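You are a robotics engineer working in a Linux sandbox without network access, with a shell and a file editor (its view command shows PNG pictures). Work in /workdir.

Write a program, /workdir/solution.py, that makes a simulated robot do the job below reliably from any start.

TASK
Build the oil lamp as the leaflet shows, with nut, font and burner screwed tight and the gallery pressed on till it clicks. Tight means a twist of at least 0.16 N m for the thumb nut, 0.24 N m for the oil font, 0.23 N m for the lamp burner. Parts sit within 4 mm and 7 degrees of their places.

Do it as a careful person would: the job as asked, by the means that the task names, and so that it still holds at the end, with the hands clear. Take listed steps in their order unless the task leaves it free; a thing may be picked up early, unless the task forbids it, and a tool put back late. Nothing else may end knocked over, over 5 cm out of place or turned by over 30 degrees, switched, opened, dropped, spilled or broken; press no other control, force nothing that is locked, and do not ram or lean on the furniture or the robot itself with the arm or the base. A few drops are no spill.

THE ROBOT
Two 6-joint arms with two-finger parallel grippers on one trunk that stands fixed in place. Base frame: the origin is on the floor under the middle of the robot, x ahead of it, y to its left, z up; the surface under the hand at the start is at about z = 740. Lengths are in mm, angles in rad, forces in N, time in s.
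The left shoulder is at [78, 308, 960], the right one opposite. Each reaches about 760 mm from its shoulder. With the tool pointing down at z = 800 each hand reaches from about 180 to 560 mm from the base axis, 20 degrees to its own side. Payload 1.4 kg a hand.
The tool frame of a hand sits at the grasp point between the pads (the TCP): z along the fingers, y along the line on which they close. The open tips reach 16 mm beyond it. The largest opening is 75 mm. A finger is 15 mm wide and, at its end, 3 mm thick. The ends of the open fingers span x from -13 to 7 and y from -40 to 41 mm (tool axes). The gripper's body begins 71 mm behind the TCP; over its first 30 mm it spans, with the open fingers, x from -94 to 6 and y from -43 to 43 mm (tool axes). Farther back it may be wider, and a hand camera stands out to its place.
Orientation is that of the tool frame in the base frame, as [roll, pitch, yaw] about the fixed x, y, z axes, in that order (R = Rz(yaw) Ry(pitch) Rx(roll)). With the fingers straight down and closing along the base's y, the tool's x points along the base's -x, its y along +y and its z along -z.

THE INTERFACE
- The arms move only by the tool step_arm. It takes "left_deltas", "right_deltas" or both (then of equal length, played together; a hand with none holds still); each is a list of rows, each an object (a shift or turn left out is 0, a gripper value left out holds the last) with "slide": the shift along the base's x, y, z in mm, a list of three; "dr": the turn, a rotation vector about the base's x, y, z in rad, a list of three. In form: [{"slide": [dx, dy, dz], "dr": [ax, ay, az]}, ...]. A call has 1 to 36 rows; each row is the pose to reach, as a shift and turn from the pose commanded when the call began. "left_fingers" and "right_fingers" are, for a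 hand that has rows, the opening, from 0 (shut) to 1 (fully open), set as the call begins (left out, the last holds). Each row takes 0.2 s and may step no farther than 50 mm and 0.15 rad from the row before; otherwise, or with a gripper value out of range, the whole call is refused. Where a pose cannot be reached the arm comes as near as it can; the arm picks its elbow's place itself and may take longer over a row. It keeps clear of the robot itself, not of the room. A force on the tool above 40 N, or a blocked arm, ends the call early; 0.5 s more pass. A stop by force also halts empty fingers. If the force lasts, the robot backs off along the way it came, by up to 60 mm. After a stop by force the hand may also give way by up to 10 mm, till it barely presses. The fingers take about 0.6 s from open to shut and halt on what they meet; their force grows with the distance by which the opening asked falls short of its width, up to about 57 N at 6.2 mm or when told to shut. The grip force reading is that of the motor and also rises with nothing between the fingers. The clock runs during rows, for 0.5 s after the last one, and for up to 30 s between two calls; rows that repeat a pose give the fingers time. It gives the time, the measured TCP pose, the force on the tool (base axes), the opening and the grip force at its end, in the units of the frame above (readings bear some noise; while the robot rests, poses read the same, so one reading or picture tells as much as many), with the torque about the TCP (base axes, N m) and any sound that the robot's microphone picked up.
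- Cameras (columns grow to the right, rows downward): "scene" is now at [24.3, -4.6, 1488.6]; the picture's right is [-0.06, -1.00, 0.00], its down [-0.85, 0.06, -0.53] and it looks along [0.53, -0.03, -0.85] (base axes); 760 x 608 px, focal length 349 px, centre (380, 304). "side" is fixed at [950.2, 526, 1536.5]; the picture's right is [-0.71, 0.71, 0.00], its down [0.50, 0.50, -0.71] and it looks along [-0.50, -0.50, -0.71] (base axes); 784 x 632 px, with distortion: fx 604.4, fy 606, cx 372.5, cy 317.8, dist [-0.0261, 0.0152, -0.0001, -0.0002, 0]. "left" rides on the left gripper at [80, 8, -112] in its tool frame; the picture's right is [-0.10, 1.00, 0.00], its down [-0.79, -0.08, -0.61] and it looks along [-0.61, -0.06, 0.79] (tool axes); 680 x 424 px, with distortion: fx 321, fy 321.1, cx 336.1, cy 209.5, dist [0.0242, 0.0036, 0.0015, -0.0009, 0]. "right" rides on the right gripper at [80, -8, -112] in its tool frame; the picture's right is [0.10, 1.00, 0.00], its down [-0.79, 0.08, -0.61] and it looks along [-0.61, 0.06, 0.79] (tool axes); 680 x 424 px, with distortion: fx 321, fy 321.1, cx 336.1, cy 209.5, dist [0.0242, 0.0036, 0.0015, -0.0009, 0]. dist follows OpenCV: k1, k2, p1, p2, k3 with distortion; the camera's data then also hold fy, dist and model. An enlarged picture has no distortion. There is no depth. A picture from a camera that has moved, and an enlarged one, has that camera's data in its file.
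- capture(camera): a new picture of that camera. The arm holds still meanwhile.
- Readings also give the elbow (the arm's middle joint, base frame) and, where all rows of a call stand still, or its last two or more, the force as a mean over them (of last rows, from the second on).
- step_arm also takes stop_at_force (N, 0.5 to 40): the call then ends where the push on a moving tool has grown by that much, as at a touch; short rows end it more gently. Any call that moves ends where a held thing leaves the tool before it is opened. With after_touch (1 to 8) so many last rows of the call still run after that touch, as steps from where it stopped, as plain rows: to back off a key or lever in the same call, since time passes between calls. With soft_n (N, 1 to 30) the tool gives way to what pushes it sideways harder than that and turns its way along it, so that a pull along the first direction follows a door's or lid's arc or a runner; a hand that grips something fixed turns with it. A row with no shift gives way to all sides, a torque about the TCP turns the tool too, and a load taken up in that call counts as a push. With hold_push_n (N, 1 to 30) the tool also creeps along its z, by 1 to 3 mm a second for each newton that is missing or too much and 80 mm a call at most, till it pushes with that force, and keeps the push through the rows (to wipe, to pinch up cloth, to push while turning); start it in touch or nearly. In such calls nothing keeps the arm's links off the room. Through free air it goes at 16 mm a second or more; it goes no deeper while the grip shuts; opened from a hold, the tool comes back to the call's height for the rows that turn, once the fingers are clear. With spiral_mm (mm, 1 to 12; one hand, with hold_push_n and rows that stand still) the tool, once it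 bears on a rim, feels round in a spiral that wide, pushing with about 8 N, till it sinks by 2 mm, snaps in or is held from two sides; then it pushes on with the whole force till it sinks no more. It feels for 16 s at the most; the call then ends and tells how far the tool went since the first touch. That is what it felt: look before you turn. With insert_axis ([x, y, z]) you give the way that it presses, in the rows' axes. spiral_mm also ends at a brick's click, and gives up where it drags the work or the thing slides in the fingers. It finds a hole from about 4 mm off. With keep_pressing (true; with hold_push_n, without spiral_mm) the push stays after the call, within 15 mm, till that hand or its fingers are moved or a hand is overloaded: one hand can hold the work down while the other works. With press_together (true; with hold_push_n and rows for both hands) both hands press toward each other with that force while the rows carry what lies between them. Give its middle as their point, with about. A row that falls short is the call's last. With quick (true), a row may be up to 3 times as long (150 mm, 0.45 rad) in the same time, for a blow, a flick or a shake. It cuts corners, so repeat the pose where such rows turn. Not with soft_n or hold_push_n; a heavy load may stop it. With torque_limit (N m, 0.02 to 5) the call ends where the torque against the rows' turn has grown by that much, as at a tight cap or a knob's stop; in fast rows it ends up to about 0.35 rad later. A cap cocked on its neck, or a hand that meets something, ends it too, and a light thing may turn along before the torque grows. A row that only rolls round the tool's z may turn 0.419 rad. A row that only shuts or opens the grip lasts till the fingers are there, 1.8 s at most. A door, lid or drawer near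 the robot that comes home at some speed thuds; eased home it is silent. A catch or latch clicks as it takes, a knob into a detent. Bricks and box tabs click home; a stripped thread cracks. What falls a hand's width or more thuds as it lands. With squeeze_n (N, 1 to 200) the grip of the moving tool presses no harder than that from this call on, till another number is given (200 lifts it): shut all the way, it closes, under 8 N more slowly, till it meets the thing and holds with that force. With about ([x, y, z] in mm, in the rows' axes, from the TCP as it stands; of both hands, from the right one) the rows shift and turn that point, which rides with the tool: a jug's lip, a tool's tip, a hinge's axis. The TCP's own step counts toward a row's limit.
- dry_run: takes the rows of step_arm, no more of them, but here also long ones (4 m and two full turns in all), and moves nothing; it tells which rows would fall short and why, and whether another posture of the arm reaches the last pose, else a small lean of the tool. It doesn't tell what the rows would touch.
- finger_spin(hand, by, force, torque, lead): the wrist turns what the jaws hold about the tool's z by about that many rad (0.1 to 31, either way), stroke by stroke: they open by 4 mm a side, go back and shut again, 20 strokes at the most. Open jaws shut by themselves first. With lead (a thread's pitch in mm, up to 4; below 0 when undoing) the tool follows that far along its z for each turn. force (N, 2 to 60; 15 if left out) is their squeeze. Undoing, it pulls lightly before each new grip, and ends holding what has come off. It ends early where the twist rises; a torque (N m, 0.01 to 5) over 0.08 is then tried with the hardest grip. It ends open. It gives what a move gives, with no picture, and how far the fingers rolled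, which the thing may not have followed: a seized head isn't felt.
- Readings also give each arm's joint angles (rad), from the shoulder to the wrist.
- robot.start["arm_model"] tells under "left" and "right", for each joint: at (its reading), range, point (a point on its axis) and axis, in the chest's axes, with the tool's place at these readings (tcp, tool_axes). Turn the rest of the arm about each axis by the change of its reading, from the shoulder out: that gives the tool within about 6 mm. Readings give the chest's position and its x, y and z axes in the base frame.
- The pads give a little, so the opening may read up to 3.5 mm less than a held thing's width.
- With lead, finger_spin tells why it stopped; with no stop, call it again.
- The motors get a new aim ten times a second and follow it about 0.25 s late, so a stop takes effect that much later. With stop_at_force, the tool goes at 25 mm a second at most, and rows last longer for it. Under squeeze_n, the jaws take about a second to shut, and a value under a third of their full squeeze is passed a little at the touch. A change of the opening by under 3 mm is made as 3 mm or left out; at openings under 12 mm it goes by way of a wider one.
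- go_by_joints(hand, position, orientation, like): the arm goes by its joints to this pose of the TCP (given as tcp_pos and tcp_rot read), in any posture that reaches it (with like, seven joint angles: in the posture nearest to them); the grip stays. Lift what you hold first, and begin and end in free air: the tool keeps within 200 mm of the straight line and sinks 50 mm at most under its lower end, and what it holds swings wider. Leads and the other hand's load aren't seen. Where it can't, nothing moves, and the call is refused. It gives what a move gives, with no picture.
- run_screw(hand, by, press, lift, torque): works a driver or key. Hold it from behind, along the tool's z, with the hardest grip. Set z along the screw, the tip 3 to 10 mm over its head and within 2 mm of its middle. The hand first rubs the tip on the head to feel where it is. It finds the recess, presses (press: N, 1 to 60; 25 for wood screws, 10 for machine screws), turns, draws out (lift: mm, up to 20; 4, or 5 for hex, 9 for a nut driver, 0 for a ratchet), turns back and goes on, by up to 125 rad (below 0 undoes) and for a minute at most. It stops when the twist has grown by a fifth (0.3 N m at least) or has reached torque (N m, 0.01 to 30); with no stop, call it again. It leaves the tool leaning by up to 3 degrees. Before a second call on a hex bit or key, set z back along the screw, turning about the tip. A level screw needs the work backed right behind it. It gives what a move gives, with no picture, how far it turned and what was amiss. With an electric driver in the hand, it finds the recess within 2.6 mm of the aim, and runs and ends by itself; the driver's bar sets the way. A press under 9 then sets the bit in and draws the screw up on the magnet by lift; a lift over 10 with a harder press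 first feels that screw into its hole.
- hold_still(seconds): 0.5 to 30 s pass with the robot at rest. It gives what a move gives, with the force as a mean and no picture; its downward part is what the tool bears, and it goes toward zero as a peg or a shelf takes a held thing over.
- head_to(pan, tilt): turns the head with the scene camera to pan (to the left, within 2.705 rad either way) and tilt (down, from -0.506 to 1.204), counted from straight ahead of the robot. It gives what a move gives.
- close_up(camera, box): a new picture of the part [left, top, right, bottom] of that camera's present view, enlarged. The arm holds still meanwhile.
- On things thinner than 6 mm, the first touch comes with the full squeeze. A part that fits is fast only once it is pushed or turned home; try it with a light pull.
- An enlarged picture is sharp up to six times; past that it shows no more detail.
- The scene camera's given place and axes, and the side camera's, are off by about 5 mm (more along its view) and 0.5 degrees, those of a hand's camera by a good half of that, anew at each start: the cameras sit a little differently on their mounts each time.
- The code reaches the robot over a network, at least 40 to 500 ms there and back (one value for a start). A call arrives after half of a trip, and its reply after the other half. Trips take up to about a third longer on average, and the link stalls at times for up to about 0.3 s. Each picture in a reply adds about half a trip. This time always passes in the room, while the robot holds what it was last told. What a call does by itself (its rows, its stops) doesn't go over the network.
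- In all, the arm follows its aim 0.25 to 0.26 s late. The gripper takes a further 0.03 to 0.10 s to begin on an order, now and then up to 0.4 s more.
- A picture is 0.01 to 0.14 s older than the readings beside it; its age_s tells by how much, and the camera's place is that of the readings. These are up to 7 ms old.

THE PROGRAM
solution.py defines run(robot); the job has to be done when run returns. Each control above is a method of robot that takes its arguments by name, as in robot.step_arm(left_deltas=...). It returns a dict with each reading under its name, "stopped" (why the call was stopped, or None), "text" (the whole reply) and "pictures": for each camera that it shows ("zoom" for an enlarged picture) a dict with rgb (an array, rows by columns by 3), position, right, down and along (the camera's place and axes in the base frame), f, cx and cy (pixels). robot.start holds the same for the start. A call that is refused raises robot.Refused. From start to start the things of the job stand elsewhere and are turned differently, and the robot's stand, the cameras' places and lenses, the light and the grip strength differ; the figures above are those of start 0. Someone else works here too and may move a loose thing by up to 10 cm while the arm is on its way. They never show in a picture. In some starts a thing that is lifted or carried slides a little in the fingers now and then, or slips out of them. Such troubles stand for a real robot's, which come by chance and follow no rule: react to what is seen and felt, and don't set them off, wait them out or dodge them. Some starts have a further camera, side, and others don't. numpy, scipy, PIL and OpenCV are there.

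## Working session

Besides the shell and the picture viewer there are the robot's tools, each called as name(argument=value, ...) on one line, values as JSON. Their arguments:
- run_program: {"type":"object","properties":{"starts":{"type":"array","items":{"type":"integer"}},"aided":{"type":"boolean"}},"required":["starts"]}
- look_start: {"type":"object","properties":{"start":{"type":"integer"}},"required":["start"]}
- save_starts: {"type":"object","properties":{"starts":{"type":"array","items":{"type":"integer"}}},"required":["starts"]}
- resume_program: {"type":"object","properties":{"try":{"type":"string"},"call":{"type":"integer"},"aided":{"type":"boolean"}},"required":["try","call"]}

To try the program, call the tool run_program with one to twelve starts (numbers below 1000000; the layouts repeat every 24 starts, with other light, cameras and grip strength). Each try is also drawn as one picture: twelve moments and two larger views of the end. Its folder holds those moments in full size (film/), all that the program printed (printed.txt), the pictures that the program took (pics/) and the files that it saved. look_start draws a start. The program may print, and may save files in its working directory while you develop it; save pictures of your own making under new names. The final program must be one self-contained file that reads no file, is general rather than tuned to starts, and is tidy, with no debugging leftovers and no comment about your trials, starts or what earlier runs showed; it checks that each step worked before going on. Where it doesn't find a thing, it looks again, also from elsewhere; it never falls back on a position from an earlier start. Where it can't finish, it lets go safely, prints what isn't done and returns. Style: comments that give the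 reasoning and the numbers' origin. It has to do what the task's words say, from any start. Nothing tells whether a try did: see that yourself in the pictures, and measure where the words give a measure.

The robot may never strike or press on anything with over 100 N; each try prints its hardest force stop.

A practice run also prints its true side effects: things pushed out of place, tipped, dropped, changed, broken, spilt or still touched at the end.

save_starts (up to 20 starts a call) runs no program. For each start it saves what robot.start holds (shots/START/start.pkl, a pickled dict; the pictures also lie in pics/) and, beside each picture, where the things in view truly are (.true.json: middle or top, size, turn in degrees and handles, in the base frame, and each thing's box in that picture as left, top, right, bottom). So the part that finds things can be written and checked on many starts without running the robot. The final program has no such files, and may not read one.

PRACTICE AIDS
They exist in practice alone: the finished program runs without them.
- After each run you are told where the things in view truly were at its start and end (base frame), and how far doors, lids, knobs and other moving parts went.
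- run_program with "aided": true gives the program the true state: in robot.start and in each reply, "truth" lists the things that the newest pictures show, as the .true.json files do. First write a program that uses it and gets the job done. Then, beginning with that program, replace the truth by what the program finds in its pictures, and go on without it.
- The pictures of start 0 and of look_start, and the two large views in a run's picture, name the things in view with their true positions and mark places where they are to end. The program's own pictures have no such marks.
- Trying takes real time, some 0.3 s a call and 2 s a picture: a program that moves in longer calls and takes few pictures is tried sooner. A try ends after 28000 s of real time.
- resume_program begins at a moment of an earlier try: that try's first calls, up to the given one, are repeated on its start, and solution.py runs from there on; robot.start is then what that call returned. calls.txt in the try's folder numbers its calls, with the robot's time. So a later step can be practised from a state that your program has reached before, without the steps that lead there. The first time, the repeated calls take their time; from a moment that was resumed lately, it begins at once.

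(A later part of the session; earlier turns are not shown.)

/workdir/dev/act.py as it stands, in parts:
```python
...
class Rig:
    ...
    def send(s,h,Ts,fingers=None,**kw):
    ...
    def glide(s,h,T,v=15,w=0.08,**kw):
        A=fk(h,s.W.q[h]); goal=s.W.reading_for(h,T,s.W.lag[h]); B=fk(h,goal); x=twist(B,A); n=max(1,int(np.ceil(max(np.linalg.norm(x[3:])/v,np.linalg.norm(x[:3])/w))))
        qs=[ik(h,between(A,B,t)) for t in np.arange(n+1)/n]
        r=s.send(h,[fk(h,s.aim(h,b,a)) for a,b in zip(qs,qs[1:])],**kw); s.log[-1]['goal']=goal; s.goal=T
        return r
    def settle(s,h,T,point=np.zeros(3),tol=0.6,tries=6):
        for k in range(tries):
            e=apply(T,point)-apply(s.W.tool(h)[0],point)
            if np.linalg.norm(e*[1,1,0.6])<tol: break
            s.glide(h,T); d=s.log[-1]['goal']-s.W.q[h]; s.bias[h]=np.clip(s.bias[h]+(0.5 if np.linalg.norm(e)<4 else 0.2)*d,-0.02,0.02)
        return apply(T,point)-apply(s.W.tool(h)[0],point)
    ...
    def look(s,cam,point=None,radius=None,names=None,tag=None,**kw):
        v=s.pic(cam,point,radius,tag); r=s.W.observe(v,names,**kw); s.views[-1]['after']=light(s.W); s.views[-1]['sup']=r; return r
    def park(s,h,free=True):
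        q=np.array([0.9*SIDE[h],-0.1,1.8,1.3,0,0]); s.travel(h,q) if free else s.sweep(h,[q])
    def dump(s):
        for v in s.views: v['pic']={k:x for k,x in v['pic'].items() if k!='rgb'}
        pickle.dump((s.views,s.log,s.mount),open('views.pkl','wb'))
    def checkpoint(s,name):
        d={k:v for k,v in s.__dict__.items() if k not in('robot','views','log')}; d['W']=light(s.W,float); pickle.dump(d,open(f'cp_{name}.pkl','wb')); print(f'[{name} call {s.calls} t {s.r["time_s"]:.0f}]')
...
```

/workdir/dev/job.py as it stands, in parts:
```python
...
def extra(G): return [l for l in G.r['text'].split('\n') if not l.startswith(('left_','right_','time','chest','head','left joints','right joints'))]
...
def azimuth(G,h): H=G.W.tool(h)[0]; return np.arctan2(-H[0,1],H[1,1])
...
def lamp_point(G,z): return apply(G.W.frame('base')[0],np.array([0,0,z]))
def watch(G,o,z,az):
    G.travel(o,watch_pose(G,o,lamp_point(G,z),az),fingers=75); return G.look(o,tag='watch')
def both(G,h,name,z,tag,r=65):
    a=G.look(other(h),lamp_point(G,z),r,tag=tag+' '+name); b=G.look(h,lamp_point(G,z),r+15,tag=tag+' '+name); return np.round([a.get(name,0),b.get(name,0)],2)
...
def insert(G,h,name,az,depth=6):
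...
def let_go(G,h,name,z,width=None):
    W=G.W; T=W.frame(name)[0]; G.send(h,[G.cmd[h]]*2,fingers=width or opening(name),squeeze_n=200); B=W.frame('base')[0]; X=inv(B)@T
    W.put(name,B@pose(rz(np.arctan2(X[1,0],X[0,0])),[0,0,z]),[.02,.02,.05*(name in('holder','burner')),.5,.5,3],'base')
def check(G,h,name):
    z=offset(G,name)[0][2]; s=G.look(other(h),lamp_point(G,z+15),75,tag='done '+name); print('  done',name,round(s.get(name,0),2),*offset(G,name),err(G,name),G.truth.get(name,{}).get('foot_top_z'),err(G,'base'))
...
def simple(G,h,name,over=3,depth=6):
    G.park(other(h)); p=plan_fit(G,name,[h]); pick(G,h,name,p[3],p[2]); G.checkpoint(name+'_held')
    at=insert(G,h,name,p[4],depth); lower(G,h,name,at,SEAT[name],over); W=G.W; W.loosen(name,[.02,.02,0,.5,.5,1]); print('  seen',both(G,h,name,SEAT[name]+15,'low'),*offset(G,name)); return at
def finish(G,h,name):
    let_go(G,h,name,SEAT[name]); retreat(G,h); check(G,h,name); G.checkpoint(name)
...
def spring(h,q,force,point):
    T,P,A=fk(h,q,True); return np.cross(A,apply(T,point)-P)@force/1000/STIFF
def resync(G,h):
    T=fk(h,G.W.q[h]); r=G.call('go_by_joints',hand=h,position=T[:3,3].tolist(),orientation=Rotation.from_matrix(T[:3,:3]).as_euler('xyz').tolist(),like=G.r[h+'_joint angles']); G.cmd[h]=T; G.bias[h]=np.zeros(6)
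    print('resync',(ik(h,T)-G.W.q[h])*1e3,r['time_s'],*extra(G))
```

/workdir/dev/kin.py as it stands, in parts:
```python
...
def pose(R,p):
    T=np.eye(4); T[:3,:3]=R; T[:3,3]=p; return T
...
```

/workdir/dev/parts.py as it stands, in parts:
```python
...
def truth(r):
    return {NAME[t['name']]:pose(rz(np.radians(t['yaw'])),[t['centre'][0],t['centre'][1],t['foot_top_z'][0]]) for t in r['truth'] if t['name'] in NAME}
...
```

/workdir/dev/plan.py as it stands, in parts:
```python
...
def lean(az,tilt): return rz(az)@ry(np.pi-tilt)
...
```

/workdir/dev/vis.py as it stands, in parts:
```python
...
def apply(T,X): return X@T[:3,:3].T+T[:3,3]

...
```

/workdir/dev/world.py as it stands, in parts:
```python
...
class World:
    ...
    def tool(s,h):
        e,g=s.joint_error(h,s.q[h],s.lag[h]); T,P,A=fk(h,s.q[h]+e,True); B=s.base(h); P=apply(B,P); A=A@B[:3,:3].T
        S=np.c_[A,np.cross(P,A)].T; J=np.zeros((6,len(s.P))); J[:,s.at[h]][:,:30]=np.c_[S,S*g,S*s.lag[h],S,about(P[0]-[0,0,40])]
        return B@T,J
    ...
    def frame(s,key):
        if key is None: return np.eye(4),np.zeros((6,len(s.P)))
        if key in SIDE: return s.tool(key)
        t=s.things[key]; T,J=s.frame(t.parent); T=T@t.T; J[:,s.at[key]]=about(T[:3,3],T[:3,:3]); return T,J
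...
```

resume_program(try="021_start5", call=638, aided=true)

```text
start 5: the program crashed; ended at 1016 s after 16 calls; force stops 0; side effects: none; picture: runs/022_start5/film.png
truly, at the start (base frame, mm): lamp base middle [394.0, 198.0, 824.0], turned 125.0 degrees; foot dome middle [289.0, 373.0, 750.0], turned -148.0 degrees; black ring middle [277.0, 23.0, 747.0], turned -145.0 degrees; lamp stem middle [251.0, 228.0, 759.0], turned -100.0 degrees; brass ring middle [388.0, 394.0, 746.0], turned 110.0 degrees; glass bead middle [353.0, 22.0, 752.0], turned -118.0 degrees; brass cup middle [243.0, -72.0, 747.0], turned -126.0 degrees; shade holder middle [547.0, -111.0, 753.0], turned 175.0 degrees; round wick middle [336.0, 577.0, 752.0], turned 78.0 degrees; flame spreader middle [449.0, -140.0, 754.0], turned -104.0 degrees; glass chimney middle [267.0, 479.0, 796.0], turned 179.0 degrees; lamp shade middle [652.0, 465.0, 778.0], turned -114.0 degrees; shade crown middle [421.0, -62.0, 749.0], turned -96.0 degrees; thumb nut middle [356.0, 508.0, 746.0], turned -43.0 degrees; oil font middle [587.0, 188.0, 776.0], turned -54.0 degrees; lamp burner middle [334.0, -48.0, 760.0], turned -179.0 degrees
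truly, at the end (base frame, mm): lamp base middle [395.0, 203.0, 824.0], turned 120.0 degrees; foot dome middle [395.0, 204.0, 770.0], turned 127.0 degrees; black ring middle [395.0, 204.0, 787.0], turned -117.0 degrees; lamp stem middle [396.0, 203.0, 813.0], turned -129.0 degrees; brass ring middle [394.0, 203.0, 838.0], turned 77.0 degrees; glass bead middle [395.0, 203.0, 856.0], turned -99.0 degrees; brass cup middle [395.0, 203.0, 875.0], turned -159.0 degrees; shade holder middle [396.0, 203.0, 959.0], turned 173.0 degrees; round wick middle [396.0, 203.0, 986.0], turned 24.0 degrees; flame spreader middle [449.0, -140.0, 754.0], turned -104.0 degrees; glass chimney middle [267.0, 479.0, 796.0], turned 179.0 degrees; lamp shade middle [652.0, 465.0, 778.0], turned -114.0 degrees; shade crown middle [421.0, -62.0, 749.0], turned -96.0 degrees; thumb nut middle [395.0, 203.0, 889.0], turned 153.0 degrees; oil font middle [395.0, 203.0, 932.0], turned -31.0 degrees; lamp burner middle [392.0, 199.0, 979.0], turned -129.0 degrees
pproached as far as the arm can: row 1 (row 1: the arm would meet the robot's body; short by 15.0 mm and 0.035 rad)"]
STOP 645 ["left hand out of reach, approached as far as the arm can: row 1 (row 1: the arm would meet the robot's body; short by 22.0 mm and 0.07 rad)"]
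STOP 646 ["left hand out of reach, approached as far as the arm can: row 1 (row 1: the arm would meet the robot's body; short by 25.0 mm and 0.087 rad)"]
STOP 647 ["left hand out of reach, approached as far as the arm can: row 1 (row 1: the arm would meet the robot's body; short by 25.0 mm and 0.087 rad)"]
STOP 648 ["left hand out of reach, approached as far as the arm can: row 1 (row 1: the arm would meet the robot's body; short by 25.0 mm and 0.087 rad)"]
STOP 649 ["left hand out of reach, approached as far as the arm can: row 1 (row 1: the arm would meet the robot's body; short by 26.0 mm and 0.087 rad)"]
pick chimney left tilt 28 sup 0.48 0.52 0.00 e [  55.27  134.14 -147.49] w 0.0 0.0 F 42.9 moved [0. 0. 0.] [0. 0. 0.]
[chimney_held call 652 t 1010]
Traceback (most recent call last):
  File "solution.py", line 8, in run
    simple(G,h,name,depth=5 if name=='crown' else 6); finish(G,h,name)
    ~~~~~~^^^^^^^^^^^^^^^^^^^^^^^^^^^^^^^^^^^^^^^^^^
  File "/workdir/dev/job.py", line 152, in simple
    at=insert(G,h,name,p[4],depth); lower(G,h,name,at,SEAT[name],over); W=G.W; W.loosen(name,[.02,.02,0,.5,.5,1]); print('  seen',both(G,h,name,SEAT[name]+15,'low'),*offset(G,name)); return at
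  File "/workdir/dev/job.py", line 106, in insert
    G.travel(h,at(top+14)); G.look(h,tag='over '+name)
    ~~~~~~~~^^^^^^^^^^^^^^
  File "/workdir/dev/act.py", line 48, in travel
    S=s.space(h); b=s.balls(h,fingers); path=S.route(s.W.q[h],q,b) or S.route(s.W.q[h],q,b,8)
                                             ~~~~~~~^^^^^^^^^^^^^^
  File "/workdir/dev/plan.py", line 87, in route
    ends=[(q,s.room_q(q,balls)) for q in(a,b)]; seen={}
             ~~~~~~~~^^^^^^^^^
  File "/workdir/dev/plan.py", line 68, in room_q
    if meets_trunk(moved_balls(fk(s.h,q),balls)): return -99
                               ~~^^^^^^^
  File "/workdir/dev/kin.py", line 16, in fk
    Z=rz(q[0]); p0=np.array([60,300*SIDE[h],960.]); p1=p0+Z@[20,0,0]
         ~^^^
TypeError: 'NoneType' object is not subscriptable
```

```bash
cd /workdir; paste <(sed -n '551,640p' runs/021_start5/calls.txt) <(sed -n '551,640p' runs/022_start5/calls.txt) | awk '{d=$2-$6; if (d-p>0.25||p-d>0.25) print; p=d}'; head -3 runs/022_start5/printed.txt | cut -c1-200; ls runs/022_start5 runs/022_start5/film
```

```text
569 927.1 s step_arm	569 924.2 s step_arm
607 969.8 s step_arm	607 965.2 s step_arm
615 977.1 s step_arm	615 973.0 s step_arm
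618 983.0 s step_arm	618 977.3 s step_arm
620 987.0 s step_arm	620 980.5 s step_arm
636 999.7 s step_arm	636 992.1 s step_arm
STOP 640 ["left hand out of reach, approached as far as the arm can: row 11 (row 11: the arm would meet the robot's body; short by 3.0 mm and 0.0 rad)"]
STOP 642 ["left hand out of reach, approached as far as the arm can: row 1 (row 1: the arm would meet the robot's body; short by 15.0 mm and 0.035 rad)"]
STOP 644 ["left hand out of reach, approached as far as the arm can: row 1 (row 1: the arm would meet the robot's body; short by 15.0 mm and 0.035 rad)"]
runs/022_start5:
calls.txt
cp_chimney_held.pkl
film
film.png
pics
printed.txt
solution.py
views.pkl

runs/022_start5/film:
00_895s.png
01_895s.png
02_942s.png
03_942s.png
04_942s.png
05_942s.png
06_992s.png
07_992s.png
08_992s.png
09_992s.png
10_1016s.png
11_1016s.png
```

View /workdir/runs/022_start5/film.png

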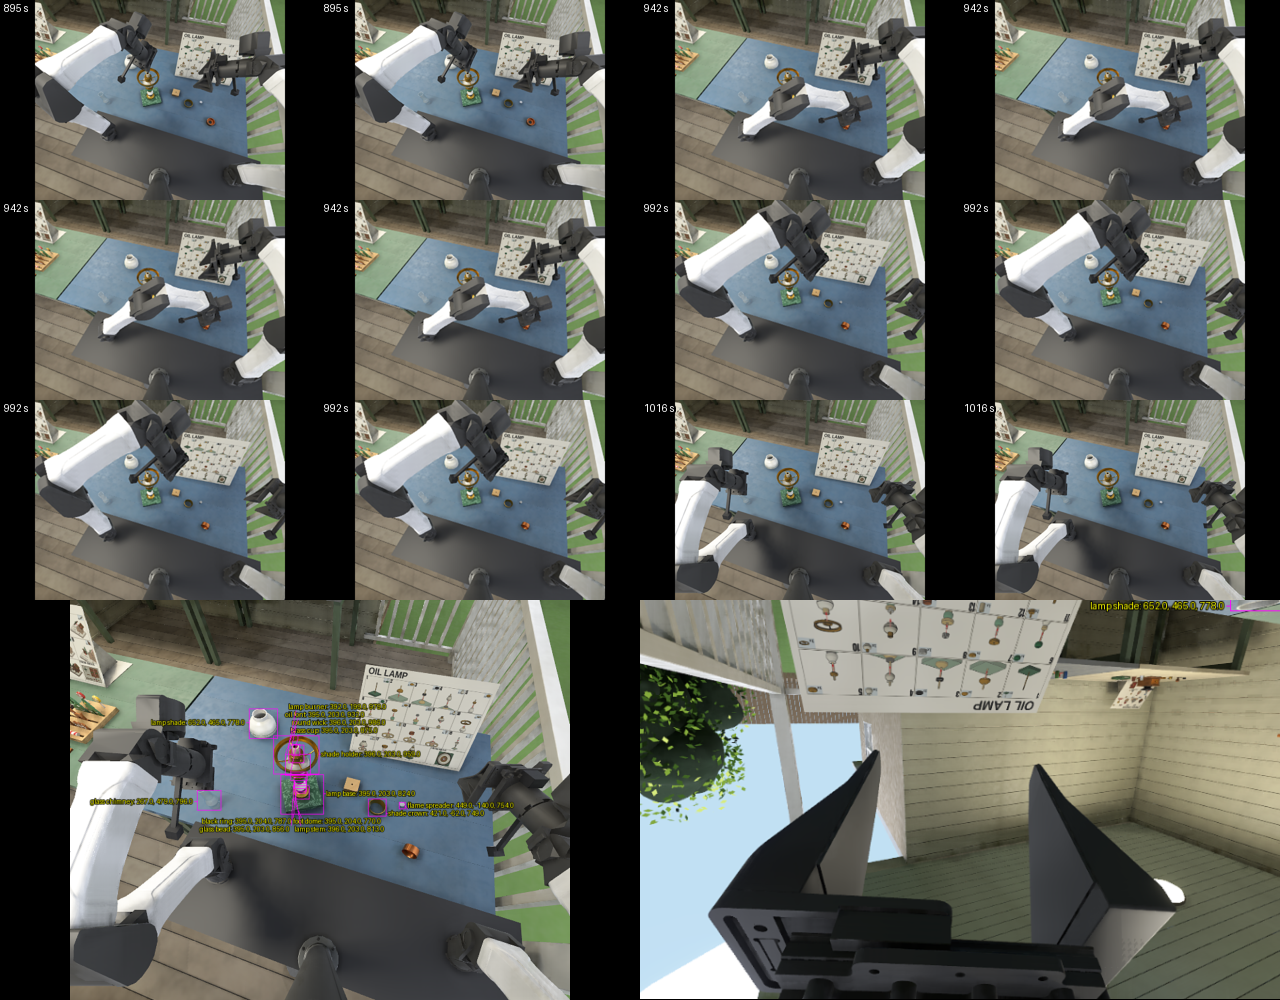

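```bash
cd /workdir
cat >> dev/job.py <<'EOF'
def press(G,h,az,tilt=25*DEG):
    W=G.W; name='gallery'; tip=np.array([3.5,0,17.5]); R=lean(az,tilt); at=lambda z:pose(R,apply(W.frame(name)[0],np.array([0,0,z]))-R@tip)
    G.glide(h,up(28)@W.tool(h)[0]); G.glide(h,at(34),fingers=23); both(G,h,name,SEAT[name]+20,'press'); print(' e',G.settle(h,at(28),tip,0.8),G.r[h+'_grip_width'])
    G.glide(h,at(5),v=4); here=lambda:apply(inv(W.frame(name)[0])@W.tool(h)[0],tip); print(here(),G.r[h+'_force']); both(G,h,name,SEAT[name]+20,'press')
    q0=ik(h,G.cmd[h]); dq=spring(h,W.q[h],np.array([0,0,-1.]),tip)
    for F in range(4,41,4):
        G.send(h,[fk(h,q0+dq*(F-d)) for d in(3,2,1,0)]); print(F,here(),G.r[h+'_force'],*extra(G))
        if 'heard' in G.r['text'] or G.r['stopped']: break
    both(G,h,name,SEAT[name]+20,'press'); G.send(h,[fk(h,q0+dq*f) for f in np.linspace(F,0,8)]); G.glide(h,at(36),v=8)
EOF
cat > solution.py <<'EOF'
import os; os.environ['OPENBLAS_NUM_THREADS']='1'
import sys; sys.path.insert(0,'/workdir/dev')
from job import *
def run(robot):
    G=Rig(robot,'/workdir/runs/019_start5/cp_wick.pkl'); W=G.W; h='left'; name='gallery'
    try:
        resync(G,h); simple(G,h,name,2); let_go(G,h,name,235); press(G,h,azimuth(G,h)); check(G,h,name); G.checkpoint(name)
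        for name in ('chimney','shade','crown'):
            simple(G,h,name,depth=5 if name=='crown' else 6); finish(G,h,name)
        G.park(h)
        for z in (60,130,200,260,320): watch(G,'right',z,-0.3); G.look('right',lamp_point(G,z),70,tag='final')
        print({n:t['foot_top_z'] for n,t in G.truth.items()})
    finally: G.dump()
EOF
```

```text
(no output)
```

resume_program(try="019_start5", call=550, aided=true)

```text
start 5: the program ran to its end; ended at 1112 s after 185 calls; force stops 0; side effects: none; picture: runs/023_start5/film.png
truly, at the start (base frame, mm): lamp base middle [394.0, 198.0, 824.0], turned 125.0 degrees; foot dome middle [289.0, 373.0, 750.0], turned -148.0 degrees; black ring middle [277.0, 23.0, 747.0], turned -145.0 degrees; lamp stem middle [251.0, 228.0, 759.0], turned -100.0 degrees; brass ring middle [388.0, 394.0, 746.0], turned 110.0 degrees; glass bead middle [353.0, 22.0, 752.0], turned -118.0 degrees; brass cup middle [243.0, -72.0, 747.0], turned -126.0 degrees; shade holder middle [547.0, -111.0, 753.0], turned 175.0 degrees; round wick middle [336.0, 577.0, 752.0], turned 78.0 degrees; flame spreader middle [449.0, -140.0, 754.0], turned -104.0 degrees; glass chimney middle [267.0, 479.0, 796.0], turned 179.0 degrees; lamp shade middle [652.0, 465.0, 778.0], turned -114.0 degrees; shade crown middle [421.0, -62.0, 749.0], turned -96.0 degrees; thumb nut middle [356.0, 508.0, 746.0], turned -43.0 degrees; oil font middle [587.0, 188.0, 776.0], turned -54.0 degrees; lamp burner middle [334.0, -48.0, 760.0], turned -179.0 degrees
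truly, at the end (base frame, mm): lamp base middle [395.0, 203.0, 824.0], turned 120.0 degrees; foot dome middle [395.0, 204.0, 770.0], turned 127.0 degrees; black ring middle [396.0, 204.0, 787.0], turned -117.0 degrees; lamp stem middle [396.0, 203.0, 813.0], turned -129.0 degrees; brass ring middle [394.0, 203.0, 838.0], turned 77.0 degrees; glass bead middle [395.0, 203.0, 856.0], turned -99.0 degrees; brass cup middle [395.0, 203.0, 875.0], turned -159.0 degrees; shade holder middle [396.0, 203.0, 959.0], turned 173.0 degrees; round wick middle [396.0, 203.0, 986.0], turned 24.0 degrees; flame spreader middle [449.0, -140.0, 754.0], turned -104.0 degrees; glass chimney middle [396.0, 203.0, 1038.0], turned 122.0 degrees; lamp shade middle [397.0, 204.0, 1002.0], turned -142.0 degrees; shade crown middle [397.0, 203.0, 1043.0], turned -67.0 degrees; thumb nut middle [395.0, 203.0, 889.0], turned 153.0 degrees; oil font middle [395.0, 203.0, 932.0], turned -31.0 degrees; lamp burner middle [392.0, 199.0, 979.0], turned -128.0 degrees
  done gallery 0.68 [  0.2  -0.1 235.1] [0.3 0.2] None None (array([0.2, 1.1, 0.2]), np.float64(0.3), 0)
[gallery call 605 t 957]
pick chimney left tilt 28 sup 0.77 0.89 0.72 e [ 0.38 -0.09  0.77] w 29.9 29.9 F 56.0 moved [ 0.49 -0.65 -0.26] [-0.98  0.01  0.13]
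[chimney_held call 614 t 972]
 aligned [0.72 0.68] [-0.22 -0.36 -0.27] sig [0.4  0.4  0.31] tilt [-0.1  0.2]
  in [-0.8  0.7 -7.1] [2.1, -0.8, 1.8]
  seen [0.   0.63] [-0.6  1.  -7.3] [-0.1 -0.1] (array([-0.5,  0.4,  0.9]), np.float64(0.4), 0)
  low [ -0.1  -0.7 242.9] [0.5 0.3] [1.6, -0.7, 4.1]
  seen [0.57 0.52] [  0.7  -0.3 242.2] [0.3 0.5]
  done chimney 0.63 [  0.4   0.2 240. ] [ 0.  -0.6] (array([-0.2,  1.1, -1.8]), np.float64(0.6), 0) [982.0, 1094.0] (array([0.2, 1.4, 0.1]), np.float64(0.3), 0)
[chimney call 640 t 1000]
pick shade left tilt 40 sup 0.80 0.75 0.90 e [-0.09  0.12 -0.84] w 57.0 57.0 F 55.4 moved [ 0.06 -0.08 -0.05] [ 0.06  0.75 -1.  ]
[shade_held call 654 t 1020]
 aligned [0.51 0.  ] [0.31 0.06 0.39] sig [0.36 0.43 0.34] tilt [-0.2  0.1]
  in [-0.8  1.  -3.1] [1.2, -0.7, 0.8]
  seen [0.81 0.76] [-0.7  1.5 -5.1] [1.5 0.9] (array([-0.7,  1. ,  0.7]), np.float64(1.7), 2)
  low [ -1.1  -1.2 225.8] [0.8 0.6] [2.3, -0.8, 2.3]
  seen [0.8  0.72] [ -0.2  -0.1 225.2] [0.5 0.3]
  done shade 0.68 [ -0.1   0.2 225. ] [ 0.  -0.3] (array([0.1, 1. , 1.2]), np.float64(0.2), 0) [964.0, 1040.0] (array([0.1, 1.5, 0.2]), np.float64(0.2), 0)
[shade call 683 t 1052]
pick crown left tilt 28 sup 0.90 0.96 0.91 e [0.2  0.92 0.26] w 56.8 56.8 F 55.5 moved [-0.09 -0.44  0.05] [-1.58  0.73  0.49]
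[crown_held call 697 t 1073]
 aligned [0.3  0.74] [-0.41 -0.04  0.38] sig [0.35 0.35 0.27] tilt [ 0.  -0.1]
  in [-0.9 -0.8 -3.1] [6.4, -1.9, 6.4]
  seen [0.5  0.65] [ 0.1  0.2 -3.7] [0.4 0.3] (array([ 0.3,  0.6, -0.2]), np.float64(0.5), 1)
  low [ -1.9  -1.8 296.4] [1.1 1. ] [3.6, -1.0, 4.5]
  seen [0.   0.64] [ -1.5  -1.3 295.7] [1.2 1.1]
  done crown 0.51 [  0.   -0.5 292.8] [ 0.3 -0.3] (array([-0.6,  1. , -0.4]), np.float64(0.2), 0) [1033.0, 1052.0] (array([0.8, 1.4, 0.3]), np.float64(0.2), 0)
[crown call 719 t 1097]
{'base': [740.0, 908.0], 'dome': [760.0, 780.0], 'black': [780.0, 794.0], 'stem': [794.0, 832.0], 'ring': [832.0, 844.0], 'bead': [844.0, 868.0], 'cup': [868.0, 883.0], 'holder': [946.0, 972.0], 'wick': [974.0, 998.0], 'spreader': [740.0, 768.0], 'chimney': [982.0, 1094.0], 'shade': [964.0, 1040.0], 'crown': [1033.0, 1052.0], 'nut': [883.0, 895.0], 'font': [896.0, 968.0], 'burner': [958.0, 999.0]}
```

```bash
cd /workdir; wc -l dev/*.py; head -c 5000 runs/023_start5/printed.txt
```

```text
  119 dev/act.py
   27 dev/e0.py
   12 dev/e1.py
   13 dev/e10.py
   20 dev/e11.py
    8 dev/e12.py
   21 dev/e13.py
    5 dev/e14.py
   10 dev/e15.py
   15 dev/e16.py
   11 dev/e17.py
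   15 dev/e18.py
   17 dev/e2.py
    9 dev/e3.py
   20 dev/e4.py
   27 dev/e5.py
   16 dev/e6.py
   27 dev/e7.py
   14 dev/e8.py
   11 dev/e9.py
   55 dev/fit.py
  169 dev/job.py
   54 dev/kin.py
   85 dev/parts.py
  101 dev/plan.py
   15 dev/plot.py
   79 dev/rig.py
    8 dev/sv.py
  141 dev/vis.py
  148 dev/world.py
 1272 total
resync [-0.59  1.97 -5.34  5.37  0.73 -0.53] 896.1
pick gallery left tilt 28 sup 0.80 0.83 0.84 e [-0.03  0.56  0.24] w 46.2 46.2 F 56.0 moved [-0.11  0.98  0.06] [-0.77  0.76 -0.46]
[gallery_held call 563 t 913]
 aligned [0.64 0.79] [-1.06 -0.14  0.35] sig [0.34 0.37 0.3 ] tilt [-0.1 -0. ]
  in [-0.2 -0.2 -7. ] [1.7, -0.6, 0.8]
  seen [0.35 0.78] [ 0.7  0.1 -7.5] [-0.2 -0.1] None
  low [  0.4  -0.5 235.8] [0.3 0.4] [-0.4, 0.2, 3.3]
  seen [0.59 0.74] [  0.6   0.1 235.5] [0.4 1.4]
 e [ 0.27  0.45 -0.79] 23.5
[ 0.11 -0.64  8.37] [2.7, -1.6, 5.1]
4 [ 0.05 -0.2   8.23] [-1.8, 0.9, 4.0]
8 [0.2  0.06 7.76] [1.9, -1.0, 10.6]
12 [-0.22  0.36  7.34] [-2.4, 1.7, 10.7]
16 [-0.76  0.99  5.77] [-1.1, 1.5, 15.9] heard: snap
  done gallery 0.68 [  0.2  -0.1 235.1] [0.3 0.2] None None (array([0.2, 1.1, 0.2]), np.float64(0.3), 0)
[gallery call 605 t 957]
pick chimney left tilt 28 sup 0.77 0.89 0.72 e [ 0.38 -0.09  0.77] w 29.9 29.9 F 56.0 moved [ 0.49 -0.65 -0.26] [-0.98  0.01  0.13]
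[chimney_held call 614 t 972]
 aligned [0.72 0.68] [-0.22 -0.36 -0.27] sig [0.4  0.4  0.31] tilt [-0.1  0.2]
  in [-0.8  0.7 -7.1] [2.1, -0.8, 1.8]
  seen [0.   0.63] [-0.6  1.  -7.3] [-0.1 -0.1] (array([-0.5,  0.4,  0.9]), np.float64(0.4), 0)
  low [ -0.1  -0.7 242.9] [0.5 0.3] [1.6, -0.7, 4.1]
  seen [0.57 0.52] [  0.7  -0.3 242.2] [0.3 0.5]
  done chimney 0.63 [  0.4   0.2 240. ] [ 0.  -0.6] (array([-0.2,  1.1, -1.8]), np.float64(0.6), 0) [982.0, 1094.0] (array([0.2, 1.4, 0.1]), np.float64(0.3), 0)
[chimney call 640 t 1000]
pick shade left tilt 40 sup 0.80 0.75 0.90 e [-0.09  0.12 -0.84] w 57.0 57.0 F 55.4 moved [ 0.06 -0.08 -0.05] [ 0.06  0.75 -1.  ]
[shade_held call 654 t 1020]
 aligned [0.51 0.  ] [0.31 0.06 0.39] sig [0.36 0.43 0.34] tilt [-0.2  0.1]
  in [-0.8  1.  -3.1] [1.2, -0.7, 0.8]
  seen [0.81 0.76] [-0.7  1.5 -5.1] [1.5 0.9] (array([-0.7,  1. ,  0.7]), np.float64(1.7), 2)
  low [ -1.1  -1.2 225.8] [0.8 0.6] [2.3, -0.8, 2.3]
  seen [0.8  0.72] [ -0.2  -0.1 225.2] [0.5 0.3]
  done shade 0.68 [ -0.1   0.2 225. ] [ 0.  -0.3] (array([0.1, 1. , 1.2]), np.float64(0.2), 0) [964.0, 1040.0] (array([0.1, 1.5, 0.2]), np.float64(0.2), 0)
[shade call 683 t 1052]
pick crown left tilt 28 sup 0.90 0.96 0.91 e [0.2  0.92 0.26] w 56.8 56.8 F 55.5 moved [-0.09 -0.44  0.05] [-1.58  0.73  0.49]
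[crown_held call 697 t 1073]
 aligned [0.3  0.74] [-0.41 -0.04  0.38] sig [0.35 0.35 0.27] tilt [ 0.  -0.1]
  in [-0.9 -0.8 -3.1] [6.4, -1.9, 6.4]
  seen [0.5  0.65] [ 0.1  0.2 -3.7] [0.4 0.3] (array([ 0.3,  0.6, -0.2]), np.float64(0.5), 1)
  low [ -1.9  -1.8 296.4] [1.1 1. ] [3.6, -1.0, 4.5]
  seen [0.   0.64] [ -1.5  -1.3 295.7] [1.2 1.1]
  done crown 0.51 [  0.   -0.5 292.8] [ 0.3 -0.3] (array([-0.6,  1. , -0.4]), np.float64(0.2), 0) [1033.0, 1052.0] (array([0.8, 1.4, 0.3]), np.float64(0.2), 0)
[crown call 719 t 1097]
{'base': [740.0, 908.0], 'dome': [760.0, 780.0], 'black': [780.0, 794.0], 'stem': [794.0, 832.0], 'ring': [832.0, 844.0], 'bead': [844.0, 868.0], 'cup': [868.0, 883.0], 'holder': [946.0, 972.0], 'wick': [974.0, 998.0], 'spreader': [740.0, 768.0], 'chimney': [982.0, 1094.0], 'shade': [964.0, 1040.0], 'crown': [1033.0, 1052.0], 'nut': [883.0, 895.0], 'font': [896.0, 968.0], 'burner': [958.0, 999.0]}
```

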